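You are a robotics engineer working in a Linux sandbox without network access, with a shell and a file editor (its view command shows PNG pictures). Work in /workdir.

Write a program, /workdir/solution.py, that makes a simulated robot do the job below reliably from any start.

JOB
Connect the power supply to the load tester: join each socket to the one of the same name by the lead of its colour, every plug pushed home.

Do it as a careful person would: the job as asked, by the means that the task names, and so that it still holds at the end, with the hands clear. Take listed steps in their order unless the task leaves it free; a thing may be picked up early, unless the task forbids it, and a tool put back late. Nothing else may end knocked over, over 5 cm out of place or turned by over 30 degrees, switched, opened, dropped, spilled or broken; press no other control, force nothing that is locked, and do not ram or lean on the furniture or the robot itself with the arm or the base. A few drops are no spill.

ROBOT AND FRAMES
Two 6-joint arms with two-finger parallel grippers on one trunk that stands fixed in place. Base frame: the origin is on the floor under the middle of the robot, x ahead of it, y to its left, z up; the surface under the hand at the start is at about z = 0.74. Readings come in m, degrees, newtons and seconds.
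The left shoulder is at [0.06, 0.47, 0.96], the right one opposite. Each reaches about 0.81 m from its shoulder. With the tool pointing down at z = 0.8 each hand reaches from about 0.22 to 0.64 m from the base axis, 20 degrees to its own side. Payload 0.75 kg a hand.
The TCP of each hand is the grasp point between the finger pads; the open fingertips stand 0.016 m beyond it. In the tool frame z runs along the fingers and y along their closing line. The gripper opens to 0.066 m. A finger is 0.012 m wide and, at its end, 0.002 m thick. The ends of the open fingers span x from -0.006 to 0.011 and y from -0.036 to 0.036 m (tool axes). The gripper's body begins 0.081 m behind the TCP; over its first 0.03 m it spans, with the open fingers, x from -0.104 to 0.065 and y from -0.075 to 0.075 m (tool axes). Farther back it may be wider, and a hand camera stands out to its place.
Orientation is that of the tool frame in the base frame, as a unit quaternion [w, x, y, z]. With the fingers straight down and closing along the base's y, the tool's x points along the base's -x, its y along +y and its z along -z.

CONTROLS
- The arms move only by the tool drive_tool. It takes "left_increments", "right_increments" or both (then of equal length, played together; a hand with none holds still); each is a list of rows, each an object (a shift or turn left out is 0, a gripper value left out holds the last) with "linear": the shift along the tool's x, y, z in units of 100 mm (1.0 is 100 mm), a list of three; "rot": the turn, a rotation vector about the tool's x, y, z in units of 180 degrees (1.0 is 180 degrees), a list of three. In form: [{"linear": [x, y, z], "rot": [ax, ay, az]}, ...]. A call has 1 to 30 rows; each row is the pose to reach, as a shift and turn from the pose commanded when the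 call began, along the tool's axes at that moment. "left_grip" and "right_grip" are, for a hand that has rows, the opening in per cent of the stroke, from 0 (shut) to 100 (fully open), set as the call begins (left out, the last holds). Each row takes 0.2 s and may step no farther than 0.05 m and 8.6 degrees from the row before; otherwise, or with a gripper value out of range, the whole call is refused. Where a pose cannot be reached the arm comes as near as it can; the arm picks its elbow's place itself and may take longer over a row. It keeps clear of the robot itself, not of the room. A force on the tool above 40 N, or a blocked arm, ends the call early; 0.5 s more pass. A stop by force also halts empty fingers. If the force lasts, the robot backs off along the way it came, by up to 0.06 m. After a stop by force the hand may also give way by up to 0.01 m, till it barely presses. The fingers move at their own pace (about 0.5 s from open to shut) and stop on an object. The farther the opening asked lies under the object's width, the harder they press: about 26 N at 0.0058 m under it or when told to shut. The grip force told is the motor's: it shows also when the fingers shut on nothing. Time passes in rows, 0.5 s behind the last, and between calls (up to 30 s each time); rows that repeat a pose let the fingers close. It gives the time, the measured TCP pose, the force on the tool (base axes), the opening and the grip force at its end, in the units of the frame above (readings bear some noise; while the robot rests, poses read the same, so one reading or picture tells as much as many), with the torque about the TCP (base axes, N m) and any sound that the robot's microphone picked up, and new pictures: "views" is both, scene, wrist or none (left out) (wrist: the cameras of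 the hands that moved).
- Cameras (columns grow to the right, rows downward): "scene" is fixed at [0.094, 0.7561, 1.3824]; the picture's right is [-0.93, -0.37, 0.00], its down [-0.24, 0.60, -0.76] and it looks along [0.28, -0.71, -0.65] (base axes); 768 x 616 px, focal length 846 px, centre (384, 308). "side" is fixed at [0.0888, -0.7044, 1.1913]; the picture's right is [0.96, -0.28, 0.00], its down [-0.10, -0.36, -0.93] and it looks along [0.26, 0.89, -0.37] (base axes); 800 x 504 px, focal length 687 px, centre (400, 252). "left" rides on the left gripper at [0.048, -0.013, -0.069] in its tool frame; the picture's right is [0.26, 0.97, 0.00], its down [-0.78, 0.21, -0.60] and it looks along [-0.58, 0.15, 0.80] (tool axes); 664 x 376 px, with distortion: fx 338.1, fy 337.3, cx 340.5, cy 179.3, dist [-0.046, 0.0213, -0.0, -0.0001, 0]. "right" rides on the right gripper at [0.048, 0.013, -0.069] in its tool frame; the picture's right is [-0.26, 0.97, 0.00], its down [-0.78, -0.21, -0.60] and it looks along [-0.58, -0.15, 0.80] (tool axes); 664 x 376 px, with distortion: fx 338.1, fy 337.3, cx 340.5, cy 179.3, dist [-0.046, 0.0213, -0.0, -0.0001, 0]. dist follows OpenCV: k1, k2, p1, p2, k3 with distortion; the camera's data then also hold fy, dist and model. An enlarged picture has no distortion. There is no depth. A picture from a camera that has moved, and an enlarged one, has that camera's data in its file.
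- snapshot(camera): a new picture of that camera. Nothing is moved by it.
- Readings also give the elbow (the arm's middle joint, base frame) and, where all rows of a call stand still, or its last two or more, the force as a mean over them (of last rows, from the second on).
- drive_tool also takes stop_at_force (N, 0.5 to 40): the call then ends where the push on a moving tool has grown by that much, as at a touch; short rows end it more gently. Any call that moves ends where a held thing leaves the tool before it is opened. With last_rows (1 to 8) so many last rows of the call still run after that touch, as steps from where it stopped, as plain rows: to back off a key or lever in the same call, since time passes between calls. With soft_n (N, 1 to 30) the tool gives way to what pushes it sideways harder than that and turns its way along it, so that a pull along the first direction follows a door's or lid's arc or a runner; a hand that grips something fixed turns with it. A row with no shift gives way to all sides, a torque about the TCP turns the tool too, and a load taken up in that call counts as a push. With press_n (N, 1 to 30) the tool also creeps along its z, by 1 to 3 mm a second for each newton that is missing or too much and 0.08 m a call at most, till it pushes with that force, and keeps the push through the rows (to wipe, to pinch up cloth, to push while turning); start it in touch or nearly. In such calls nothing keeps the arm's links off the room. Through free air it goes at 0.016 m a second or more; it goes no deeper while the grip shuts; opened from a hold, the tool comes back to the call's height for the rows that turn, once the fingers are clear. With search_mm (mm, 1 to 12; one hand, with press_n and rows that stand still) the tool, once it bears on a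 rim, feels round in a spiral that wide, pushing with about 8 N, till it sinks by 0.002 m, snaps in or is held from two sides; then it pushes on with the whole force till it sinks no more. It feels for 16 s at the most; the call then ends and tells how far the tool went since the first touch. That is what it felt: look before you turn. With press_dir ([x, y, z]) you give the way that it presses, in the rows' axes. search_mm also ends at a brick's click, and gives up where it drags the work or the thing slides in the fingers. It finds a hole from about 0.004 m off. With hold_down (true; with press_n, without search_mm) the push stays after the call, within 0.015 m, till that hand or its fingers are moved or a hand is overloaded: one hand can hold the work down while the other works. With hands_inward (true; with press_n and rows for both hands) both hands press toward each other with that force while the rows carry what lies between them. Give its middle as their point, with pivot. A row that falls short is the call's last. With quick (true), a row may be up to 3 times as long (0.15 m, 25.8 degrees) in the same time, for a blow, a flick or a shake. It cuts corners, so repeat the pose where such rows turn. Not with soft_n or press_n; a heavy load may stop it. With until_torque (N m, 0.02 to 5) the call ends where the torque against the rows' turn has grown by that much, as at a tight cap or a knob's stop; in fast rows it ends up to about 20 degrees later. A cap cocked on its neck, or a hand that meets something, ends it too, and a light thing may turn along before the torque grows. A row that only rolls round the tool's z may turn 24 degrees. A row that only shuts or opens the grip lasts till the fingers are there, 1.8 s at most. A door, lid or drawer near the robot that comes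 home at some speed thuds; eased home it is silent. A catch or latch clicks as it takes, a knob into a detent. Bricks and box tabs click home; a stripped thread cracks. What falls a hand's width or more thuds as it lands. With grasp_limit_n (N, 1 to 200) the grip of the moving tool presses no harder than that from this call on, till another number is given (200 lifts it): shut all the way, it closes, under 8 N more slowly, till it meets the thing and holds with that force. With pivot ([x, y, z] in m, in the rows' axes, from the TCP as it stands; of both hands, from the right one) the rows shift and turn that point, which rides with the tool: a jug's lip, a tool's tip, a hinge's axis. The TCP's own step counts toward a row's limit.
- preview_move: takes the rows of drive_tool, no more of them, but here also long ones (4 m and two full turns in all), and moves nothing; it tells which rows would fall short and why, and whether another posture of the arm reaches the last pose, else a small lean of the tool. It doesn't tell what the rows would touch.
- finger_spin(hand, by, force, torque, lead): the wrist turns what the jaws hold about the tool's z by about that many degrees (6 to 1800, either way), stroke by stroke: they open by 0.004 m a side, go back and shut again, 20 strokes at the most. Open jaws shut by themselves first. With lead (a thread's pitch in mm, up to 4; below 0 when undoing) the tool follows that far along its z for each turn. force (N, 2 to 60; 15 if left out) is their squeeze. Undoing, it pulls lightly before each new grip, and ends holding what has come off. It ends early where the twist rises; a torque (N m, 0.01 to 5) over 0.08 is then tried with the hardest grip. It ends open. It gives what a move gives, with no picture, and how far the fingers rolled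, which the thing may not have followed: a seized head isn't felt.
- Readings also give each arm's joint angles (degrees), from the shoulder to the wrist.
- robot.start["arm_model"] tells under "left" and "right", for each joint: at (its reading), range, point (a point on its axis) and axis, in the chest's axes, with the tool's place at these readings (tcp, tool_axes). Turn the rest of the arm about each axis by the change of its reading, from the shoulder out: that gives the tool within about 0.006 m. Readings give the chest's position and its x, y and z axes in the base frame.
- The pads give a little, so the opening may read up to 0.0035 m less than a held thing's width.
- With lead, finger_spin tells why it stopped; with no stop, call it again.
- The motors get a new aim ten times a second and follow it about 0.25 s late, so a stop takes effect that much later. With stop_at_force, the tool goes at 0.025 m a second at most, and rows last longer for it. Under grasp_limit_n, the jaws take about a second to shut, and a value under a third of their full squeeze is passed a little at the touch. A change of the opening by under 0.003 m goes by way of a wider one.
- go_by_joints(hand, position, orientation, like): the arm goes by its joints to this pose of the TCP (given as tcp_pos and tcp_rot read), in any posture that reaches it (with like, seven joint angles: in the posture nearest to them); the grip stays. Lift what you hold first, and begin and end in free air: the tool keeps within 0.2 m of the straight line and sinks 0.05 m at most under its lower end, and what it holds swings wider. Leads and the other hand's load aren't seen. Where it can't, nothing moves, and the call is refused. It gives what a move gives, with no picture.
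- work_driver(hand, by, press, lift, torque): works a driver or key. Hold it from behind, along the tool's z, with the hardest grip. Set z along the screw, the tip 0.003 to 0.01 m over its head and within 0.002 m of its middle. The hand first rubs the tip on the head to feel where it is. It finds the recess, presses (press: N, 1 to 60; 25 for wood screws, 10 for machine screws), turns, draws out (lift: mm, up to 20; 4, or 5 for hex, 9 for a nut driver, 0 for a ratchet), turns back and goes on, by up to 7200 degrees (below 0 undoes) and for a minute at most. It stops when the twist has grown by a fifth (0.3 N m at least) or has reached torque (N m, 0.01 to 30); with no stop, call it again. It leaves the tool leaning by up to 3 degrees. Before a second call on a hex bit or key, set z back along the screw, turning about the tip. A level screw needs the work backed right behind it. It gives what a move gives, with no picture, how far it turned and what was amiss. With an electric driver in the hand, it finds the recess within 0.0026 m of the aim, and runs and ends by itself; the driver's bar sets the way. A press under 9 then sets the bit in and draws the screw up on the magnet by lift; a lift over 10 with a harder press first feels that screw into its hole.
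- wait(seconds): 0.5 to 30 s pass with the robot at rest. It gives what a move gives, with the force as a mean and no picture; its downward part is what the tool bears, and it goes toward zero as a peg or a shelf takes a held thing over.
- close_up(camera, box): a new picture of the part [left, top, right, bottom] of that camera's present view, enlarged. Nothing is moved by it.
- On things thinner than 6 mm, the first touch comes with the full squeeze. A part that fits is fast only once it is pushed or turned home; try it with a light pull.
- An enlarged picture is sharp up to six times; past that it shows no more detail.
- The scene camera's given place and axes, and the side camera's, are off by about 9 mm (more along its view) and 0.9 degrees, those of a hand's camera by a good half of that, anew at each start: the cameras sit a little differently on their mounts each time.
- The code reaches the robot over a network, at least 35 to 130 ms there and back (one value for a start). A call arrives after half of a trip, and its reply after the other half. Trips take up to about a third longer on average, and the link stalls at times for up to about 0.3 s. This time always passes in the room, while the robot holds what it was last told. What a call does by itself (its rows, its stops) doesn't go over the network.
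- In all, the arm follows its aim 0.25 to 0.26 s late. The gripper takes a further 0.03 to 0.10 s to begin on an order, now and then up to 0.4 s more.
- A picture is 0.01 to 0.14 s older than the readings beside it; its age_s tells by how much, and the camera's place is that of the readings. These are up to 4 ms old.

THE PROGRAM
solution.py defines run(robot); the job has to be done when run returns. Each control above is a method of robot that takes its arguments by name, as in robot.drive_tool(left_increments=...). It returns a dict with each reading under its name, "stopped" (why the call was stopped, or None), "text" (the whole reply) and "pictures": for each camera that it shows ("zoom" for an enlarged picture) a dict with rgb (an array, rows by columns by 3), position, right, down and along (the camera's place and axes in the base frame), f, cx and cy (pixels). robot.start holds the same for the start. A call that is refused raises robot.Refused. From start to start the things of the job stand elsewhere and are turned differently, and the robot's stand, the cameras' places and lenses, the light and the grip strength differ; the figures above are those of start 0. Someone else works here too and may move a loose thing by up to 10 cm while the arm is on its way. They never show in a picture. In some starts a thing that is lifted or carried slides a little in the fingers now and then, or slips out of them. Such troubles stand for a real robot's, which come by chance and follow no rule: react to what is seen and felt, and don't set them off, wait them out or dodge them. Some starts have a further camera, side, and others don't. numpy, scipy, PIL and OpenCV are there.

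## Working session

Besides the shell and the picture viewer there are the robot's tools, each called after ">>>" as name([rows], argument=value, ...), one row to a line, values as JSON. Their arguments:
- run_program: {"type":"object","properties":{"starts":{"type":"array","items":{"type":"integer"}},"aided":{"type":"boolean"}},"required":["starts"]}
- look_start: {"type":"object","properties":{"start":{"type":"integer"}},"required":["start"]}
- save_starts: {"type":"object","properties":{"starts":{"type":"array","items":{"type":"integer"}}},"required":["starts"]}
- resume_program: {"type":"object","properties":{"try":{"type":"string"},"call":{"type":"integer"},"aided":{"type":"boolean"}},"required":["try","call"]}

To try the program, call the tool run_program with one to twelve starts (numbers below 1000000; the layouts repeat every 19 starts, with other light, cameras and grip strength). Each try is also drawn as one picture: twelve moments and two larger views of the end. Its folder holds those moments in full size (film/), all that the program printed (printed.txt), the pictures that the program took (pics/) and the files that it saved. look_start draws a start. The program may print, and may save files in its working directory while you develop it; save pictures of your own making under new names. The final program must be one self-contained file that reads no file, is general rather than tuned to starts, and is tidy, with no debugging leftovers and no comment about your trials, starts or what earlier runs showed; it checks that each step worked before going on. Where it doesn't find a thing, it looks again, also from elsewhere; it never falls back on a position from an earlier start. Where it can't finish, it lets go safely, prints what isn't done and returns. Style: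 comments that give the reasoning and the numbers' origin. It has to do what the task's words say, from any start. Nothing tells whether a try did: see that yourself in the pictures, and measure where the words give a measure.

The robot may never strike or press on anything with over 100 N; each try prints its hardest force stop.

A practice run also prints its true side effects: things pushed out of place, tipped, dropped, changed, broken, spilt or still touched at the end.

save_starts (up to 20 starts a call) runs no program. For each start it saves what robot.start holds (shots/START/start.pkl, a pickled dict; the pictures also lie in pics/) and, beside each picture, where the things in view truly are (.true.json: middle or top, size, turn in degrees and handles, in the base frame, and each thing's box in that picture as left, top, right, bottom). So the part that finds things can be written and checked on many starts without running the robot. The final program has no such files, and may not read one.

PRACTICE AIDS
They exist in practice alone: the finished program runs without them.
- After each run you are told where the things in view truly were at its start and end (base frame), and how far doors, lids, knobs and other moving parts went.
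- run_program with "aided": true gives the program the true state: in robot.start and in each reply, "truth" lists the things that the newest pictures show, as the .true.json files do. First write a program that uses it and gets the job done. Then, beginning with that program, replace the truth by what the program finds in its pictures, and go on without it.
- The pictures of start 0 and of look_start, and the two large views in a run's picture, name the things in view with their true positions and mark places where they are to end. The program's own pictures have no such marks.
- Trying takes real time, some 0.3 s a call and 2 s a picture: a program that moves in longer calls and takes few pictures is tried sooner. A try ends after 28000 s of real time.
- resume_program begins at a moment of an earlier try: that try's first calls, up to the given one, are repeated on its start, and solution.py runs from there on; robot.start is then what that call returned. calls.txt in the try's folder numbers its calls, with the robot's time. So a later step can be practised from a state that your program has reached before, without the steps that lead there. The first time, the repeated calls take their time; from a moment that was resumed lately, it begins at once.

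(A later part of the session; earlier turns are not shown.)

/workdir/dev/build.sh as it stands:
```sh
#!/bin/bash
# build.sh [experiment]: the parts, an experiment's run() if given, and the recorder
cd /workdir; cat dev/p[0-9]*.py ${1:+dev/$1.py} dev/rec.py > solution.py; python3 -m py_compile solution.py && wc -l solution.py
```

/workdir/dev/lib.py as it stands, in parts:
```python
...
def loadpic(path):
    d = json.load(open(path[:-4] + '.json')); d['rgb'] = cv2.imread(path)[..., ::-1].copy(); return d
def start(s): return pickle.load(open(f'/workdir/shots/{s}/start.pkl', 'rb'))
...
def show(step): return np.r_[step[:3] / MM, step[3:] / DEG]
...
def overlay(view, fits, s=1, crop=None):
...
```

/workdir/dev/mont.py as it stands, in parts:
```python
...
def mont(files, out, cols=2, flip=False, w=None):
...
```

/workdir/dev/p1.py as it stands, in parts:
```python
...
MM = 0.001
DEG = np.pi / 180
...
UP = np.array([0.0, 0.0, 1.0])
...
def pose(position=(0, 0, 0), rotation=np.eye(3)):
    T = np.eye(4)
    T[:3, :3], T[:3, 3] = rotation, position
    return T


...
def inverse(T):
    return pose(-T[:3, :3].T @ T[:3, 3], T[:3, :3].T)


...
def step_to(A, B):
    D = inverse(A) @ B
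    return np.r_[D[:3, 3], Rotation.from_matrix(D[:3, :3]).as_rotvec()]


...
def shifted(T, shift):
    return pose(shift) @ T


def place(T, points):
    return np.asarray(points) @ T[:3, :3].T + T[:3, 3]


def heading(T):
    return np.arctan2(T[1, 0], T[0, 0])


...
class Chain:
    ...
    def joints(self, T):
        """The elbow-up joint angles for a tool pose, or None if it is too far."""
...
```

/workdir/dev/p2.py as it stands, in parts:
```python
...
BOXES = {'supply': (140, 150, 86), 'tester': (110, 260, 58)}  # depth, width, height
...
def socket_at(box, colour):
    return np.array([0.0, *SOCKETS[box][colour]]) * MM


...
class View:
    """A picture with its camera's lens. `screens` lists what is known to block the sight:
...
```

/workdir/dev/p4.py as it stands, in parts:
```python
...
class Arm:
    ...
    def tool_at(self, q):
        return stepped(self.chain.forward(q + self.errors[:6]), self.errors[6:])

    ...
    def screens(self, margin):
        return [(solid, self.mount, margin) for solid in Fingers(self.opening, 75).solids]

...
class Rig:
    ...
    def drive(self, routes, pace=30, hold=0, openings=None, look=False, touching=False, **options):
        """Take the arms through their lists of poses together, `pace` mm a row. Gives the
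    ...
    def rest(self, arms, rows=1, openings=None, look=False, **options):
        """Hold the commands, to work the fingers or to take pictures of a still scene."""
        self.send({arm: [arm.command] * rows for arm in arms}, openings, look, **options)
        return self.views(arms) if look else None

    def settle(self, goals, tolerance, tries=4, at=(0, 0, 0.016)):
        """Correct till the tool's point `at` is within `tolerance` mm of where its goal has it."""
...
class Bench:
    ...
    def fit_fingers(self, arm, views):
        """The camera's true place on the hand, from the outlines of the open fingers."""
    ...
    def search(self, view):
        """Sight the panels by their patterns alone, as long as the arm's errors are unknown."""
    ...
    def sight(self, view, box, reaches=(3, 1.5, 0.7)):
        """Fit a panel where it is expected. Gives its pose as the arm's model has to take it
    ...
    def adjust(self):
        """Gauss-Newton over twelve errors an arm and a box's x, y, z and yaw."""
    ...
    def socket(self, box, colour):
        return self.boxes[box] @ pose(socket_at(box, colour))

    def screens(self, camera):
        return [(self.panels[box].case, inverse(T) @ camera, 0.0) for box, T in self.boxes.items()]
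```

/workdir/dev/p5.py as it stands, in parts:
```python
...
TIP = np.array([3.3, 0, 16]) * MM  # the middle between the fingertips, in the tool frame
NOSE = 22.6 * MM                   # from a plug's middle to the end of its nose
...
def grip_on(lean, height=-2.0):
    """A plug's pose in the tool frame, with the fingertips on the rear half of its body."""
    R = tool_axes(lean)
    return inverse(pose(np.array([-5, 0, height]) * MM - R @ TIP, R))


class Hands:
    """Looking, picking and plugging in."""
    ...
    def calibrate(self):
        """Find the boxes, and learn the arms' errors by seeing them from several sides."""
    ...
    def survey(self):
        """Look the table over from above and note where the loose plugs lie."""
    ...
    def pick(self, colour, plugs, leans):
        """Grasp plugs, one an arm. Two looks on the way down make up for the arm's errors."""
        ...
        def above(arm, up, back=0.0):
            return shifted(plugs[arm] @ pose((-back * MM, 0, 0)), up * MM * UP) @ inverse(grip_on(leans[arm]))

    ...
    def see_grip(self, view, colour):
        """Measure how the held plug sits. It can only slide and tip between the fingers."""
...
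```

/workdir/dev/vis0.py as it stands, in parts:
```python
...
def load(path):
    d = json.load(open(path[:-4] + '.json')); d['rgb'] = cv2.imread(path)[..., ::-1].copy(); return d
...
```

```bash
cd /workdir; cat dev/p5.py dev/e6.py dev/rec.py dev/lib.py dev/mont.py; ls runs/007_start5 runs/007_start5/pics | head -80
```

```text
# ---------------------------------------------------------------- handling

TIP = np.array([3.3, 0, 16]) * MM  # the middle between the fingertips, in the tool frame
NOSE = 22.6 * MM                   # from a plug's middle to the end of its nose
HOME = 12.9 * MM                   # from a plug's middle to the panel, when it is home


def grip_on(lean, height=-2.0):
    """A plug's pose in the tool frame, with the fingertips on the rear half of its body."""
    R = tool_axes(lean)
    return inverse(pose(np.array([-5, 0, height]) * MM - R @ TIP, R))


class Hands:
    """Looking, picking and plugging in."""

    def __init__(self, robot):
        self.rig = Rig(robot)
        self.left, self.right = self.arms = self.rig.arms
        self.bench = Bench(self.arms)
        self.lying = {colour: [] for colour in COLOURS}

    def aimed(self, arm, target, R, distance):
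        """The tool pose from which the camera sees `target` just below the fingertips."""
        eye = arm.mount[:3, 3]
        sight = eye + unit(np.array([9, 0, 25]) * MM - eye) * distance
        return pose(target - R @ sight, R)

    def look_from(self, goals):
        """Go to those of the poses that are in reach, and take pictures there."""
        routes = {arm: [T] for arm, T in goals.items() if arm.margin(T) > 2 * DEG}
        return self.rig.drive(routes, pace=36, hold=1, look=True) if routes else {}

    def calibrate(self):
        """Find the boxes, and learn the arms' errors by seeing them from several sides."""
        rig, bench = self.rig, self.bench
        for arm in self.arms:
            rig.sync(arm)
        seen = [rig.rest(self.arms, 3, {arm: STROKE for arm in self.arms}, look=True)]
        for arm in self.arms:
            bench.fit_fingers(arm, [seen[0][arm]])
        # The bench lies ahead; sweep along it till both boxes have shown.
        for side in (0, 0.09, -0.09, 0.18, -0.18):
            seen.append(self.look_from({arm: self.aimed(arm, (0.49, y + side, TABLE + 0.03), tool_axes(28 * DEG), 0.28)
                                        for arm, y in zip(self.arms, (0.2, -0.07))}))
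            for view in seen[-1].values():
                bench.search(view)
            if len(bench.boxes) == 2:
                break
        else:
            return False
        for yaw, lean, roll, distance in ((0, 15, 0, 0.22), (28, 22, 8, 0.22), (25, 36, -10, 0.19),
                                          (-5, 30, 0, 0.19), (-25, 36, 10, 0.21), (-28, 18, -8, 0.23)):
            R = turned(yaw * DEG, 0, roll * DEG) @ tool_axes(lean * DEG)
            seen.append(self.look_from({arm: self.aimed(arm, place(bench.boxes[box], (0, 0, 0.035)), R, distance)
                                        for arm, box in zip(self.arms, BOXES)}))
            for view in seen[-1].values():
                bench.search(view)
        for arm in self.arms:
            bench.fit_fingers(arm, [views[arm] for views in seen if arm in views])
        bench.adjust()
        # With the errors roughly known, panels that were only partly in view count as well.
        bench.sightings = []
        for views in seen[1:]:
            for view, box in itertools.product(views.values(), BOXES):
                bench.sight(view, box, (5, 3, 1.5, 0.7))
        bench.adjust()
        return True

    def plugs_in(self, view, colour, near=None, within=0.0):
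        """Loose plugs in a view, as (worth, pose), optionally only those near a place."""
        camera = view.arm.camera(view)
        view.screens = view.arm.screens(1.0) + self.bench.screens(camera)

        def wanted(point):
            return 0.1 < point[0] < 0.65 and (near is None or norm(point - near) < within)

        found = []
        for fit in find_plugs(view, camera, colour, TABLE, wanted):
            whole = len(Plug(colour).edges(inverse(fit.T)[:3, 3]).points)
            print(colour, (camera @ fit.T)[:3, 3].round(3), round(fit.likeness, 2), fit.found, fit.expected, whole, file=LOG)  # dev
            if fit.likeness > 0.55 and fit.share > 0.5 and fit.found > 0.4 * whole:
                found.append((fit.likeness + fit.found / whole - norm(fit.T[:3, 3]), camera @ fit.T))
        return found

    def survey(self):
        """Look the table over from above and note where the loose plugs lie."""
        front, middle = self.bench.boxes['supply'][0, 3], np.mean([T[1, 3] for T in self.bench.boxes.values()])
        found, self.overview = {colour: [] for colour in COLOURS}, []
        for depth, apart, lean in ((0.27, 0.20, -12), (0.17, 0.16, -10), (0.07, 0.20, -5)):
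            views = self.look_from({arm: self.aimed(arm, (front - depth, middle + side * apart, TABLE), tool_axes(lean * DEG), 0.32)
                                    for arm, side in zip(self.arms, (1, -1))})
            self.overview += views.values()
            for view, colour in itertools.product(views.values(), COLOURS):
                found[colour] += self.plugs_in(view, colour)
        for colour in COLOURS:
            self.lying[colour] = []
            for _, T in sorted(found[colour], key=lambda item: -item[0]):
                if all(norm(T[:3, 3] - other[:3, 3]) > 0.025 for other in self.lying[colour]):
                    self.lying[colour].append(T)
            self.lying[colour] = sorted(self.lying[colour][:2], key=lambda T: -T[1, 3])

    def pick(self, colour, plugs, leans):
        """Grasp plugs, one an arm. Two looks on the way down make up for the arm's errors."""
        rig, width = self.rig, WIDTH[colour] * MM
        plugs = dict(plugs)

        def above(arm, up, back=0.0):
            return shifted(plugs[arm] @ pose((-back * MM, 0, 0)), up * MM * UP) @ inverse(grip_on(leans[arm]))

        rig.drive({arm: [above(arm, 100, 30)] for arm in plugs}, openings={arm: min(STROKE, width + 24 * MM) for arm in plugs})
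        for up, back in ((42, 25), (17, 0)):
            views = rig.drive({arm: [above(arm, up, back)] for arm in plugs}, pace=15, hold=1, look=True)
            for arm, view in views.items():
                found = self.plugs_in(view, colour, plugs[arm][:3, 3], 0.03)
                if not found:
                    raise Setback(f'the {colour} plug is not where it was')
                new = max(found, key=lambda item: item[0])[1]
                print('refit', arm.hand, (step_to(plugs[arm], new) / np.r_[[MM] * 3, [DEG] * 3]).round(1), file=LOG)  # dev
                plugs[arm] = new
        rig.drive({arm: [above(arm, 15)] for arm in plugs}, pace=6, hold=1, openings={arm: width + 9 * MM for arm in plugs})
        rig.settle({arm: above(arm, 15) for arm in plugs}, 1.5, 2)
        rig.drive({arm: [above(arm, 0)] for arm in plugs}, pace=5, hold=1)
        rig.settle({arm: above(arm, 0) for arm in plugs}, 1.2, 2)
        rig.rest(plugs, 3, {arm: 0 for arm in plugs})
        for arm in plugs:
            arm.grip = inverse(arm.tool) @ plugs[arm]
            print('grip', arm.hand, arm.opening, (step_to(grip_on(leans[arm]), arm.grip) / np.r_[[MM] * 3, [DEG] * 3]).round(1), file=LOG)  # dev
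            # The fingers have centred the plug and squared it up.
            step = step_to(grip_on(leans[arm]), arm.grip) * (1, 0, 1, 0, 1, 0)
            arm.grip = stepped(grip_on(leans[arm]), step)

    def see_grip(self, view, colour):
        """Measure how the held plug sits. It can only slide and tip between the fingers."""
        arm = view.arm
        view.screens = arm.screens(0.0)
        prior = inverse(arm.mount) @ arm.grip
        spread = np.diag([2 * MM, 0.3 * MM, 1.5 * MM, 0.7 * DEG, 3 * DEG, 0.7 * DEG]) ** 2
        fit = fit_edges(view, Plug(colour), prior, prior, spread, (3, 1.5, 0.8, 0.5))
        print('held', arm.hand, fit.found, fit.expected, (step_to(prior, fit.T) / np.r_[[MM] * 3, [DEG] * 3]).round(1), file=LOG)  # dev
        SHOWN.append((view, [fit]))  # dev
        if fit.share > 0.5:
            arm.grip = arm.mount @ fit.T
        view.screens = arm.screens(1.0) + [(part, inverse(fit.T), 0.6) for part in Plug(colour).parts]
        return fit


def run(robot):
    H = Hands(robot); rig, bench = H.rig, H.bench; U = np.r_[[MM] * 3, [DEG] * 3]
    np.set_printoptions(precision=2, suppress=True, linewidth=200)
    print(H.calibrate(), file=LOG)
    for a in H.arms: print(a.hand, a.errors[:6] / DEG, a.errors[6:] / U, a.sag / DEG, a.slack / DEG, file=LOG)
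    for b, T in bench.boxes.items(): print(b, T[:3, 3] * 1000, heading(T) / DEG, file=LOG)
    H.survey()
    colour = 'red'
    plugs = dict(zip(H.arms, H.lying[colour])); leans = {a: 24 * DEG for a in H.arms}
    H.pick(colour, plugs, leans)
    box = dict(zip(H.arms, BOXES))
    def at(arm, S, gap, y=0, z=0):
        return S @ pose((-NOSE - gap * MM, y * MM, z * MM)) @ inverse(arm.grip)
    S = {a: bench.socket(box[a], colour) for a in H.arms}
    views = rig.drive({a: [shifted(a.tool, 0.07 * UP)] for a in H.arms}, pace=15, look=True)
    for v in views.values(): H.see_grip(v, colour)
    rig.drive({a: [at(a, S[a], 45, 0, 50), at(a, S[a], 20)] for a in H.arms}, pace=20)
    def rel(a): return step_to(S[a], a.tool @ a.grip @ pose((NOSE, 0, 0))) / U
    def look(arms):
        for a, v in rig.rest(arms, look=True).items():
            H.see_grip(v, colour)
            B, fit = bench.sight(v, box[a]); SHOWN[-1][1].append(fit)
            S[a] = B @ pose(socket_at(box[a], colour))
            print('panel', a.hand, fit.found, fit.expected, step_to(bench.socket(box[a], colour), S[a]) / U, 'rel', rel(a), file=LOG)
    look(H.arms)
    rig.drive({a: [at(a, S[a], 7)] for a in H.arms}, pace=5, hold=1); look(H.arms)
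    for a, offsets in ((H.left, [(0, 3), (2.5, 0), (0, -2.2), (-1.7, 0), (0, 1.5), (1, 0), (0, 0)]), (H.right, [(0, 0)])):
        for y, z in offsets:
            rig.drive({a: [at(a, S[a], 10, y, z), at(a, S[a], 5, y, z)]}, pace=4, hold=1)
            rig.settle({a: at(a, S[a], 5, y, z)}, 0.7)
            print('try', a.hand, y, z, rel(a), a.force, file=LOG)
            for gap in (1, -3, -7, -11, -15):
                if gap > -4: T = at(a, S[a], gap, y, z); rig.drive({a: [T]}, pace=2, hold=1, touching=True)
                else: rig.send({a: [shifted(a.command, (0.002 * k, 0, 0)) for k in (1, 2, 2)]})
                print('   ', gap, rel(a), a.force, file=LOG)
                if a.force[0] < -14: break
            look([a])
            if rel(a)[0] > 4: break
            rig.send({a: [shifted(a.command, (-0.004 * k, 0, 0)) for k in (1, 2, 3)]})
        for k in range(8):
            rig.send({a: [shifted(a.command, (0.002 * k, 0, 0)) for k in (1, 2, 2)]}); print('  push', rel(a), a.force, file=LOG)
            if a.force[0] < -24: break
        look([a])
        for k in range(8):
            rig.send({a: [shifted(a.command, (-0.002 * k, 0, 0)) for k in (1, 2, 2)]}); print('  pull', rel(a), a.force, file=LOG)
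            if a.force[0] > 10: break
        look([a])
        rig.send({a: [shifted(a.command, (0.002 * k, 0, 0)) for k in (1, 2, 3)]})
    rig.rest(H.arms, 3, {a: 0.034 for a in H.arms})
    for v in rig.drive({a: [shifted(a.tool, (-0.02, 0, 0.04))] for a in H.arms}, pace=8, look=True).values(): SHOWN.append((v, []))


import io, pickle, traceback
LOG, SHOWN = io.StringIO(), []


class Recorder:
    def __init__(self, robot):
        self.robot, self.start, self.Refused = robot, robot.start, robot.Refused
        self.calls = [('start', {}, self.slim(robot.start))]

    def slim(self, reply):
        out = dict(reply)
        out['pictures'] = {k: {a: b for a, b in p.items() if a != 'rgb'} for k, p in (reply.get('pictures') or {}).items()}
        return out

    def __getattr__(self, name):
        def call(**kw):
            try:
                reply = getattr(self.robot, name)(**kw)
            except self.Refused as e:
                self.calls.append((name, pickle.loads(pickle.dumps(kw)), str(e)))
                raise
            self.calls.append((name, pickle.loads(pickle.dumps(kw)), self.slim(reply)))
            extra = [f'{k}: {v}'[:150] for k, v in reply.items() if isinstance(v, str) and k != 'text']
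            print(f"#{len(self.calls) - 1} t={reply.get('time_s')} {name}", *([list(reply['pictures'])] if reply.get('pictures') else []), *extra, file=LOG)
            return reply
        return call


_run = run


def run(robot):
    rec = Recorder(robot)
    try:
        _run(rec)
    except Exception:
        print(traceback.format_exc()[-1200:])
    finally:
        if 'REPLAY' not in globals():
            pickle.dump(rec.calls, open('calls.pkl', 'wb'))
            open('log.txt', 'w').write(LOG.getvalue())
import glob, json, pickle, sys
for _f in sorted(glob.glob('/workdir/dev/p[0-9]*.py')):
    exec(compile(open(_f).read(), _f, 'exec'))
np.set_printoptions(precision=2, suppress=True, linewidth=200)
def loadpic(path):
    d = json.load(open(path[:-4] + '.json')); d['rgb'] = cv2.imread(path)[..., ::-1].copy(); return d
def start(s): return pickle.load(open(f'/workdir/shots/{s}/start.pkl', 'rb'))
def readpose(r, h):
    q = r[h + '_tcp_rot']; return pose(r[h + '_tcp_pos'], Rotation.from_quat([*q[1:], q[0]]).as_matrix())
def show(step): return np.r_[step[:3] / MM, step[3:] / DEG]
from mont import mont
def overlay(view, fits, s=1, crop=None):
    im = cv2.resize(np.uint8(view.rgb)[..., ::-1], None, fx=s, fy=s, interpolation=cv2.INTER_CUBIC); allp = []
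    for f in fits:
        if not hasattr(f, 'edges'): continue
        uv = (view.project(place(f.T, f.edges.points)) + 0.5) * s - 0.5; allp.append(uv)
        for p, h in zip(uv, f.hit): cv2.circle(im, tuple(int(round(x * 8)) for x in p), 8, (255, 255, 0) if h else (255, 0, 255), -1, cv2.LINE_AA, 3)
    if crop and allp:
        p = np.concatenate(allp); c = (p.min(0) + p.max(0)) / 2; r = max(p.max(0) - p.min(0)) * 0.5 * 1.6
        M = np.array([[crop / 2 / r, 0, crop / 2 - c[0] * crop / 2 / r], [0, crop / 2 / r, crop / 2 - c[1] * crop / 2 / r]]); im = cv2.warpAffine(im, M, (crop, crop))
    return im
import sys, cv2, numpy as np, glob
def mont(files, out, cols=2, flip=False, w=None):
    ims=[]
    for f in files:
        im=cv2.imread(f) if isinstance(f,str) else f
        if flip: im=np.ascontiguousarray(im[::-1,::-1])
        if w: im=cv2.resize(im,(w,int(im.shape[0]*w/im.shape[1])),interpolation=cv2.INTER_AREA)
        if isinstance(f,str): cv2.putText(im,f.split('/')[-1][:-4],(5,15),0,0.5,(255,0,255),1)
        ims.append(im)
    H=max(i.shape[0] for i in ims); W=max(i.shape[1] for i in ims)
    rows=(len(ims)+cols-1)//cols
    M=np.zeros((rows*H,cols*W,3),np.uint8)
    for k,i in enumerate(ims): M[k//cols*H:k//cols*H+i.shape[0],k%cols*W:k%cols*W+i.shape[1]]=i
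    cv2.imwrite(out,M)
if __name__=='__main__':
    d=sys.argv[1]; cols=int(sys.argv[2]); flip='f' in sys.argv[3]
    w=''.join(c for c in sys.argv[3] if c.isdigit())
    fs=[]
    for a in sys.argv[4:]: fs+=sorted(glob.glob(f'{d}/pics/{a}*.png'))
    mont(fs,'v/m.jpg',cols,flip,int(w) if w else None)
runs/007_start5:
calls.txt
film
film.png
pics
printed.txt
solution.py

runs/007_start5/pics:
000_left.json
000_left.png
000_right.json
000_right.png
000_scene.json
000_scene.png
000_side.json
000_side.png
003_left.json
003_left.png
003_right.json
003_right.png
004_left.json
004_left.png
004_right.json
004_right.png
006_left.json
006_left.png
006_right.json
006_right.png
007_left.json
007_left.png
007_right.json
007_right.png
008_left.json
008_left.png
008_right.json
008_right.png
010_left.json
010_left.png
010_right.json
010_right.png
011_left.json
011_left.png
011_right.json
011_right.png
012_left.json
012_left.png
014_left.json
014_left.png
014_right.json
014_right.png
015_left.json
015_left.png
015_right.json
015_right.png
017_left.json
017_left.png
017_right.json
017_right.png
020_left.json
020_left.png
020_right.json
020_right.png
021_left.json
021_left.png
021_right.json
021_right.png
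029_left.json
029_left.png
029_right.json
029_right.png
032_left.json
032_left.png
032_right.json
032_right.png
034_left.json
034_left.png
034_right.json
034_right.png
048_left.json
```

```bash
cd /workdir; ls runs/007_start5/pics/*.png | sed 's/.*\///' | tr '\n' ' '; echo; cut -c1-200 runs/007_start5/calls.txt | sed -n '18,62p'; cat runs/007_start5/pics/034_left.json | tr -d ' \n'; echo; cat dev/t2.py | head -50
```

```text
000_left.png 000_right.png 000_scene.png 000_side.png 003_left.png 003_right.png 004_left.png 004_right.png 006_left.png 006_right.png 007_left.png 007_right.png 008_left.png 008_right.png 010_left.png 010_right.png 011_left.png 011_right.png 012_left.png 014_left.png 014_right.png 015_left.png 015_right.png 017_left.png 017_right.png 020_left.png 020_right.png 021_left.png 021_right.png 029_left.png 029_right.png 032_left.png 032_right.png 034_left.png 034_right.png 048_left.png 062_left.png 075_left.png 089_left.png 102_left.png 109_left.png 119_left.png 127_left.png 138_left.png 149_right.png 159_right.png 169_right.png 172_left.png 172_right.png 
18 46.1 s drive_tool
19 47.2 s drive_tool
20 48.2 s drive_tool
21 49.6 s drive_tool
22 51.2 s drive_tool
23 56.1 s drive_tool
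24 56.9 s drive_tool
25 58.7 s drive_tool
26 59.5 s drive_tool
27 61.3 s drive_tool
28 62.3 s drive_tool
29 63.4 s drive_tool
30 64.4 s drive_tool
31 65.4 s drive_tool
32 66.8 s drive_tool
33 68.2 s drive_tool
34 69.5 s drive_tool
35 70.7 s drive_tool
36 71.9 s drive_tool
37 72.7 s drive_tool
38 74.0 s drive_tool
39 76.0 s drive_tool
40 77.1 s drive_tool
41 78.1 s drive_tool
42 79.1 s drive_tool
43 80.1 s drive_tool
44 81.5 s drive_tool
45 83.0 s drive_tool
46 84.2 s drive_tool
47 85.4 s drive_tool
48 86.6 s drive_tool
49 87.4 s drive_tool
50 88.7 s drive_tool
51 90.7 s drive_tool
52 91.8 s drive_tool
53 92.8 s drive_tool
54 94.4 s drive_tool
55 95.8 s drive_tool
56 97.0 s drive_tool
57 98.2 s drive_tool
58 99.5 s drive_tool
59 100.3 s drive_tool
60 101.7 s drive_tool
61 103.5 s drive_tool
62 104.5 s drive_tool
{"position":[0.3604,0.129,0.828],"right":[-0.1864,0.9801,-0.0695],"down":[0.5115,0.1572,0.8448],"along":[0.8388,0.122,-0.5306],"f":338.1,"cx":340.5,"cy":179.3,"fy":337.3,"dist":[-0.046,0.0213,-0.0,-0.0001,0],"model":"radial","age_s":0.034}
from lib import *
import time
for n in (10,8):
    L=pickle.load(open(f'runs/005_start{n}/log.pkl','rb')); s=dict(L[0]); s['pictures']=start(n)['pictures']; t=time.time()
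    arms=[Arm(h,s) for h in HANDS]; b=Bench(arms); V={a:[] for a in arms}
    for r in L[1:]:
        for a in arms:
            if a.hand in r.get('pictures',{}): a.note(r); v=a.view(r['pictures'][a.hand]); v.screens=[]; V[a].append(v)
    for a in arms:
        print(b.fit_fingers(a,V[a][:6]),show(step_to(a.told,a.mount)))
        for v in V[a]: v.screens=a.screens(1.0)
    for k in (0,2,4,5,6):
        for a in arms: b.search(V[a][k])
    b.adjust(); print(time.time()-t,len(b.sightings),np.round(b.misfits))
    for rep in range(2):
        for a in arms: print(a.hand,a.errors[:6]/DEG,show(a.errors[6:]))
        for x,T in b.boxes.items(): print(x,T[:3,3]*1000,heading(T)/DEG)
        if rep: break
        b.sightings=[]
        for a in arms:
            o=[]
            for v in V[a]:
                for box in BOXES:
                    T,f=b.sight(v,box)
                    if f.found>60: o.append((T[:3,3]-b.boxes[box][:3,3])*1000)
            print('pred rms',np.sqrt(np.mean(np.square(o),0)),np.abs(o).max(0),len(o))
        b.adjust(); print(time.time()-t,np.round(b.misfits))
```

```bash
cd /workdir; export OMP_NUM_THREADS=1 OPENBLAS_NUM_THREADS=1; cat > dev/t10.py <<'E'
import io
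LOG, SHOWN = io.StringIO(), []
import sys; sys.path.insert(0,'dev')
exec(open('dev/lib.py').read())
s=start(5)
class R: start=s
H=Hands(R); b=H.bench
D='runs/007_start5/pics/'
def V(a,n,op=0.066):
    a.opening=op
    p=loadpic(D+f'{n:03d}_{a.hand}.png'); v=View(p); q=a.chain.joints(v.read@inverse(a.told))
    v.arm,v.q,v.opening=a,q,op; v.screens=a.screens(1.0); return v
import os
for a in H.arms:
    vs=[V(a,n) for n in (3,4,6,7,8,10,11,12) if os.path.exists(D+f'{n:03d}_{a.hand}.png')]
    for v in vs: v.screens=[]
    print(b.fit_fingers(a,vs),show(step_to(a.told,a.mount)))
    for v in vs[1:]: v.screens=a.screens(1.0); b.search(v)
b.adjust(); print(np.round(b.misfits))
for x,T in b.boxes.items(): print(x,T[:3,3]*1000,heading(T)/DEG)
ims=[]
for a,box in zip(H.arms,BOXES):
    a.grip=grip_on(24*DEG)
    print(a.hand,a.errors[:6]/DEG,show(a.errors[6:]))
    for n in (29,32,34,48,62,75,89,149,159):
        if not os.path.exists(D+f'{n:03d}_{a.hand}.png'): continue
        v=V(a,n,0.0245)
        f=H.see_grip(v,'red'); f=H.see_grip(v,'red')
        B,g=b.sight(v,box)
        S=B@pose(socket_at(box,'red'))
        print(n,f.found,f.expected,'grip',show(step_to(grip_on(24*DEG),a.grip)),g.found,g.expected,'rel',show(step_to(S,a.tool_at(v.q)@a.grip@pose((NOSE,0,0)))))
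        if n in(29,34,48,149,159): ims.append(overlay(v,[f,g],3)[::-1,::-1][150:900,400:1400].copy())
mont(ims,'v/m.jpg',3,w=660)
E
python3 dev/t10.py
```

```text
8 [ 1.7   2.39 -2.43 -0.52  0.29 -0.24]
7 [ 1.84  2.05 -3.44 -0.59 -0.16 -0.29]
[ 5.  1.  3.  2.  2.  1.  3. 96. 17.  8.  4.  2.  6.  3.]
supply [473.37 189.82 739.63] -0.33419082197597233
tester [472.72 -77.63 740.95] 0.06922794860178683
left [-1.01 -0.13 -0.31  4.21 -0.83 -0.57] [ 2.28 -0.33 -0.95  0.02 -0.26  0.01]
29 114 121 grip [-1.2  -0.37  3.37  0.79 -0.92 -1.69] 72 72 rel [-134.95   80.5    51.07    0.86    0.42   80.67]
32 123 125 grip [-1.23 -0.27  3.38  0.83 -0.95 -0.83] 73 85 rel [-24.12  -2.52   1.79  -0.86   2.49  -0.8 ]
34 122 125 grip [-1.18 -0.26  3.4   0.88 -1.19 -0.74] 53 53 rel [-12.82  -1.78   2.59  -1.04   2.59  -0.47]
48 113 124 grip [-1.88 -0.01  4.79 -0.63 -8.85  1.18] 67 71 rel [-0.44 -1.26  1.29 -1.02 -6.34  0.94]
62 107 122 grip [ -2.1    0.07   5.84  -1.09 -16.99   1.55] 65 73 rel [ 3.6  -0.35  2.15 -0.71 -7.31  0.41]
75 118 122 grip [ -2.25  -0.     5.94  -0.86 -17.44   1.26] 30 54 rel [-2.48 -5.23 -6.97  0.15  0.8  -0.47]
89 119 123 grip [ -2.32  -0.02   5.97  -0.78 -17.47   1.17] 29 49 rel [-2.62 -8.75 -6.14  0.21  1.54 -0.76]
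right [-0.62 -0.52  0.21  0.12  0.72 -2.26] [ 2.87 -0.86  3.7   0.05 -0.12 -0.04]
29 98 99 grip [ 0.23  0.25  3.35 -0.01 -0.87  0.02] 0 0 rel [-200.07  -71.08   47.59    0.59    0.41 -101.26]
32 94 101 grip [ 0.11  0.24  3.48 -0.87 -4.52 -0.29] 37 37 rel [-20.19  -3.2    0.2   -0.75  -3.75  -1.  ]
34 95 120 grip [ 0.47  0.06  3.26 -0.97 -4.89 -0.7 ] 39 42 rel [-7.62  0.22 -2.21 -0.31 -0.14 -0.14]
149 103 120 grip [ -0.43  -0.01   5.    -0.66 -13.79  -1.04] 40 43 rel [-0.67  1.8   0.01 -0.11 -7.99 -0.17]
159 104 113 grip [ -2.94  -0.     7.18   0.3  -26.76  -1.49] 22 33 rel [ -3.64   5.24   0.42   0.17 -19.05  -0.39]
```

View /workdir/v/m.jpg

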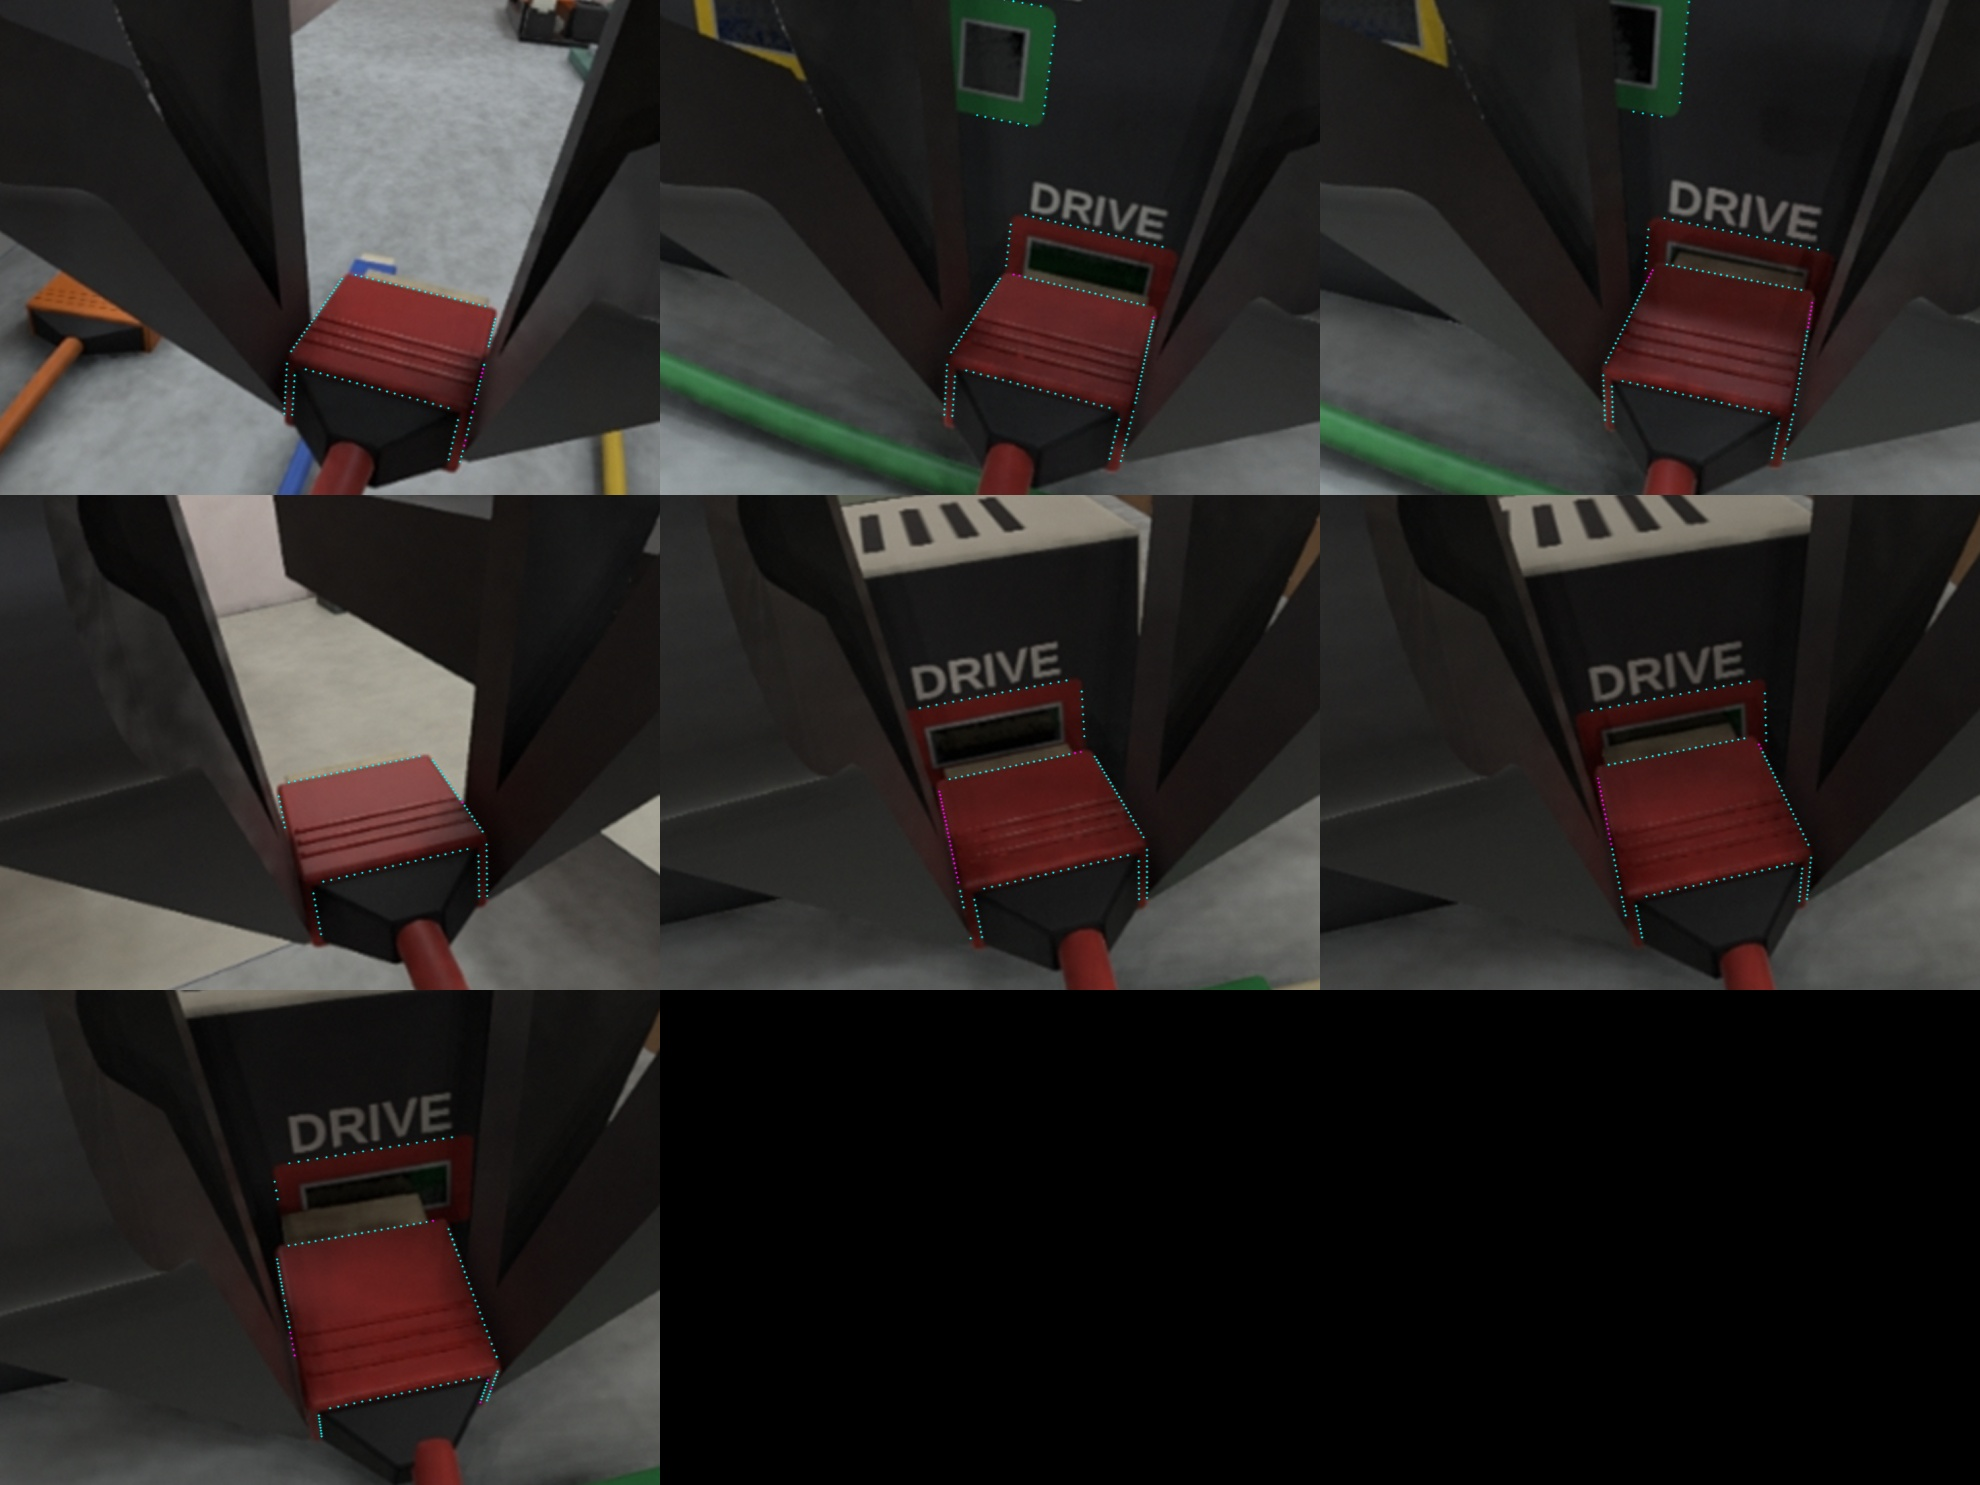

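```bash
cd /workdir; cat > dev/rec.py <<'E'


import io, pickle, traceback, time, os
LOG, SHOWN = io.StringIO(), []
U = np.r_[[MM] * 3, [DEG] * 3]
np.set_printoptions(precision=2, suppress=True, linewidth=220)


class Recorder:
    def __init__(self, robot):
        self.robot, self.start, self.Refused = robot, robot.start, robot.Refused
        self.calls = [('start', {}, self.slim(robot.start))]
        self.waited, self.t0 = 0.0, time.time()

    def slim(self, reply):
        out = dict(reply)
        out['pictures'] = {k: {a: b for a, b in p.items() if a != 'rgb'} for k, p in (reply.get('pictures') or {}).items()}
        return out

    def __getattr__(self, name):
        def call(**kw):
            t = time.time()
            try:
                reply = getattr(self.robot, name)(**kw)
            except self.Refused as e:
                self.calls.append((name, pickle.loads(pickle.dumps(kw)), str(e)))
                print(f'#{len(self.calls) - 1} {name} REFUSED {e}'[:300], file=LOG)
                raise
            t = time.time() - t
            self.waited += t
            self.calls.append((name, pickle.loads(pickle.dumps(kw)), self.slim(reply)))
            extra = [f'{k}: {v}'[:260] for k, v in reply.items() if isinstance(v, str) and k != 'text']
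            print(f"#{len(self.calls) - 1} t={reply.get('time_s')} {name} [{t:.1f}s]", *([list(reply['pictures'])] if reply.get('pictures') else []), *extra, file=LOG)
            return reply
        return call


class _Saver(pickle.Pickler):
    def persistent_id(self, obj):
        if isinstance(obj, type) and globals().get(obj.__name__) is obj and obj.__module__ == __name__:
            return obj.__name__
        if isinstance(obj, Recorder):
            return '*robot'


def checkpoint(H, tag=''):
    if 'REPLAY' not in globals():
        with open(f'cp_{len(H.rig.robot.calls) - 1:03d}{tag}.pkl', 'wb') as f:
            _Saver(f).dump(H)


def restore(path, robot):
    class Loader(pickle.Unpickler):
        def persistent_load(self, name):
            return robot if name == '*robot' else globals()[name]
    return Loader(open(path, 'rb')).load()


_run = run


def run(robot):
    rec = Recorder(robot)
    try:
        _run(rec)
    except Exception:
        print(traceback.format_exc()[-1200:])
    finally:
        print(f'real {time.time() - rec.t0:.0f}s, in calls {rec.waited:.0f}s, calls {len(rec.calls)}', file=LOG)
        if 'REPLAY' not in globals():
            pickle.dump(rec.calls, open('calls.pkl', 'wb'))
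            open('log.txt', 'w').write(LOG.getvalue())
E
python3 - <<'E'
s=open('/workdir/dev/p5.py').read()
s=s.replace("""        rig.rest(plugs, 3, {arm: 0 for arm in plugs})
""","""        for arm, view in rig.rest(plugs, look=True).items():  # dev
            print('down', arm.hand, step_to(above(arm, 0), arm.tool) / U, (arm.tool @ pose(TIP))[:3, 3] * 1000, arm.force, file=LOG)  # dev
            arm.grip = inverse(arm.tool) @ plugs[arm]; self.see_grip(view, colour)  # dev
        for arm, view in rig.rest(plugs, 3, {arm: 0 for arm in plugs}, look=True).items():
            print('shut', arm.hand, step_to(above(arm, 0), arm.tool) / U, (arm.tool @ pose(TIP))[:3, 3] * 1000, arm.force, file=LOG)  # dev
            self.see_grip(view, colour)  # dev
""")
s=s.replace("""(step_to(prior, fit.T) / np.r_[[MM] * 3, [DEG] * 3]).round(1), file=LOG)  # dev
        SHOWN""","""step_to(prior, fit.T) / U, 'tip in plug', place(inverse(arm.mount @ fit.T), TIP) / MM, 'lean', round(np.arctan2(*(arm.mount @ fit.T)[[2, 0], 0] * (1, -1)) / DEG, 1), file=LOG)  # dev
        SHOWN""")
open('/workdir/dev/p5.py','w').write(s)
E
cat > dev/e7.py <<'E'


def run(robot):
    H = Hands(robot); rig, bench = H.rig, H.bench
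    print(H.calibrate(), file=LOG)
    for a in H.arms: print(a.hand, a.errors[:6] / DEG, a.errors[6:] / U, a.sag / DEG, a.slack / DEG, file=LOG)
    for b, T in bench.boxes.items(): print(b, T[:3, 3] * 1000, heading(T) / DEG, file=LOG)
    H.survey(); H.overview = []
    checkpoint(H)
    colour = 'red'
    plugs = dict(zip(H.arms, H.lying[colour])); leans = {a: 24 * DEG for a in H.arms}
    H.pick(colour, plugs, leans)
    box = dict(zip(H.arms, BOXES))
    def at(arm, S, gap, y=0, z=0):
        return S @ pose((-NOSE - gap * MM, y * MM, z * MM)) @ inverse(arm.grip)
    S = {a: bench.socket(box[a], colour) for a in H.arms}
    views = rig.drive({a: [shifted(a.tool, 0.07 * UP)] for a in H.arms}, pace=15, look=True)
    for v in views.values(): H.see_grip(v, colour)
    rig.drive({a: [at(a, S[a], 45, 0, 50), at(a, S[a], 20)] for a in H.arms}, pace=20)
    def rel(a): return step_to(S[a], a.tool @ a.grip @ pose((NOSE, 0, 0))) / U
    def look(arms):
        for a, v in rig.rest(arms, look=True).items():
            H.see_grip(v, colour)
            B, fit = bench.sight(v, box[a])
            S[a] = B @ pose(socket_at(box[a], colour))
            print('panel', a.hand, fit.found, fit.expected, step_to(bench.socket(box[a], colour), S[a]) / U, 'rel', rel(a), file=LOG)
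    look(H.arms)
    rig.drive({a: [at(a, S[a], 6)] for a in H.arms}, pace=5, hold=1); look(H.arms)
    rig.settle({a: at(a, S[a], 3) for a in H.arms}, 0.7)
    checkpoint(H)
    for a in H.arms:
        print('before', rel(a), a.force, file=LOG)
        rig.rest([a], 4, press_n=15, search_mm=4, press_dir=(a.command[:3, :3].T @ S[a][:3, 0]).tolist())
        print('after', rel(a), a.force, file=LOG); print(rig.reply['text'], file=LOG)
        look([a])
    checkpoint(H)
    rig.rest(H.arms, 3, {a: 0.034 for a in H.arms})
    rig.drive({a: [shifted(a.tool, (-0.02, 0, 0.04))] for a in H.arms}, pace=8, look=True)
    print(os.path.exists('/workdir/dev/p1.py'), os.getcwd())
E
bash dev/build.sh e7
```

```text
1097 solution.py
```

>>> run_program(starts=[5], aided=true)

```text
start 5: the program ran to its end; ended at 94 s after 37 calls; force stops 0; side effects: none; picture: runs/008_start5/film.png
truly, at the start (base frame, m): orange test lead middle [0.229, 0.083, 0.744]; orange block plug middle [0.232, 0.304, 0.746], turned -1.0 degrees; orange block plug middle [0.226, -0.138, 0.746], turned 179.0 degrees; blue test lead middle [0.3, 0.12, 0.744]; blue block plug middle [0.318, 0.34, 0.746], turned -4.0 degrees; blue block plug middle [0.275, -0.1, 0.746], turned 171.0 degrees; red test lead middle [0.309, -0.015, 0.744]; red block plug middle [0.333, 0.205, 0.746], turned -7.0 degrees; red block plug middle [0.278, -0.233, 0.746], turned 169.0 degrees; yellow test lead middle [0.379, 0.109, 0.744]; yellow block plug middle [0.406, 0.328, 0.746], turned -7.0 degrees; yellow block plug middle [0.352, -0.111, 0.746], turned 173.0 degrees; green test lead middle [0.425, 0.031, 0.744]; green block plug middle [0.436, 0.252, 0.746], turned -3.0 degrees;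 green block plug middle [0.413, -0.189, 0.746], turned 177.0 degrees
truly, at the end (base frame, m): orange test lead middle [0.229, 0.083, 0.744]; orange block plug middle [0.232, 0.304, 0.746], turned -1.0 degrees; orange block plug middle [0.226, -0.138, 0.746], turned 179.0 degrees; blue test lead middle [0.3, 0.12, 0.744]; blue block plug middle [0.318, 0.34, 0.746], turned -4.0 degrees; blue block plug middle [0.275, -0.1, 0.746], turned 171.0 degrees; red test lead middle [0.363, 0.0, 0.757]; red block plug middle [0.456, 0.142, 0.767], turned -87.0 degrees; red block plug middle [0.436, -0.182, 0.748], turned -134.0 degrees; yellow test lead middle [0.379, 0.109, 0.744]; yellow block plug middle [0.406, 0.328, 0.746], turned -7.0 degrees; yellow block plug middle [0.352, -0.111, 0.746], turned 173.0 degrees; green test lead middle [0.425, 0.031, 0.744]; green block plug middle [0.436, 0.252, 0.746], turned -3.0 degrees; green block plug middle [0.41, -0.189, 0.746], turned 175.0 degrees; five key cap middle [0.542, 0.488, 0.754], turned -90.0 degrees
cut short stopped in row 4 (left hand): it sank and bears again, or is held from two sides; the commanded pose is now the measured one []
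True /workdir/runs/008_start5
```

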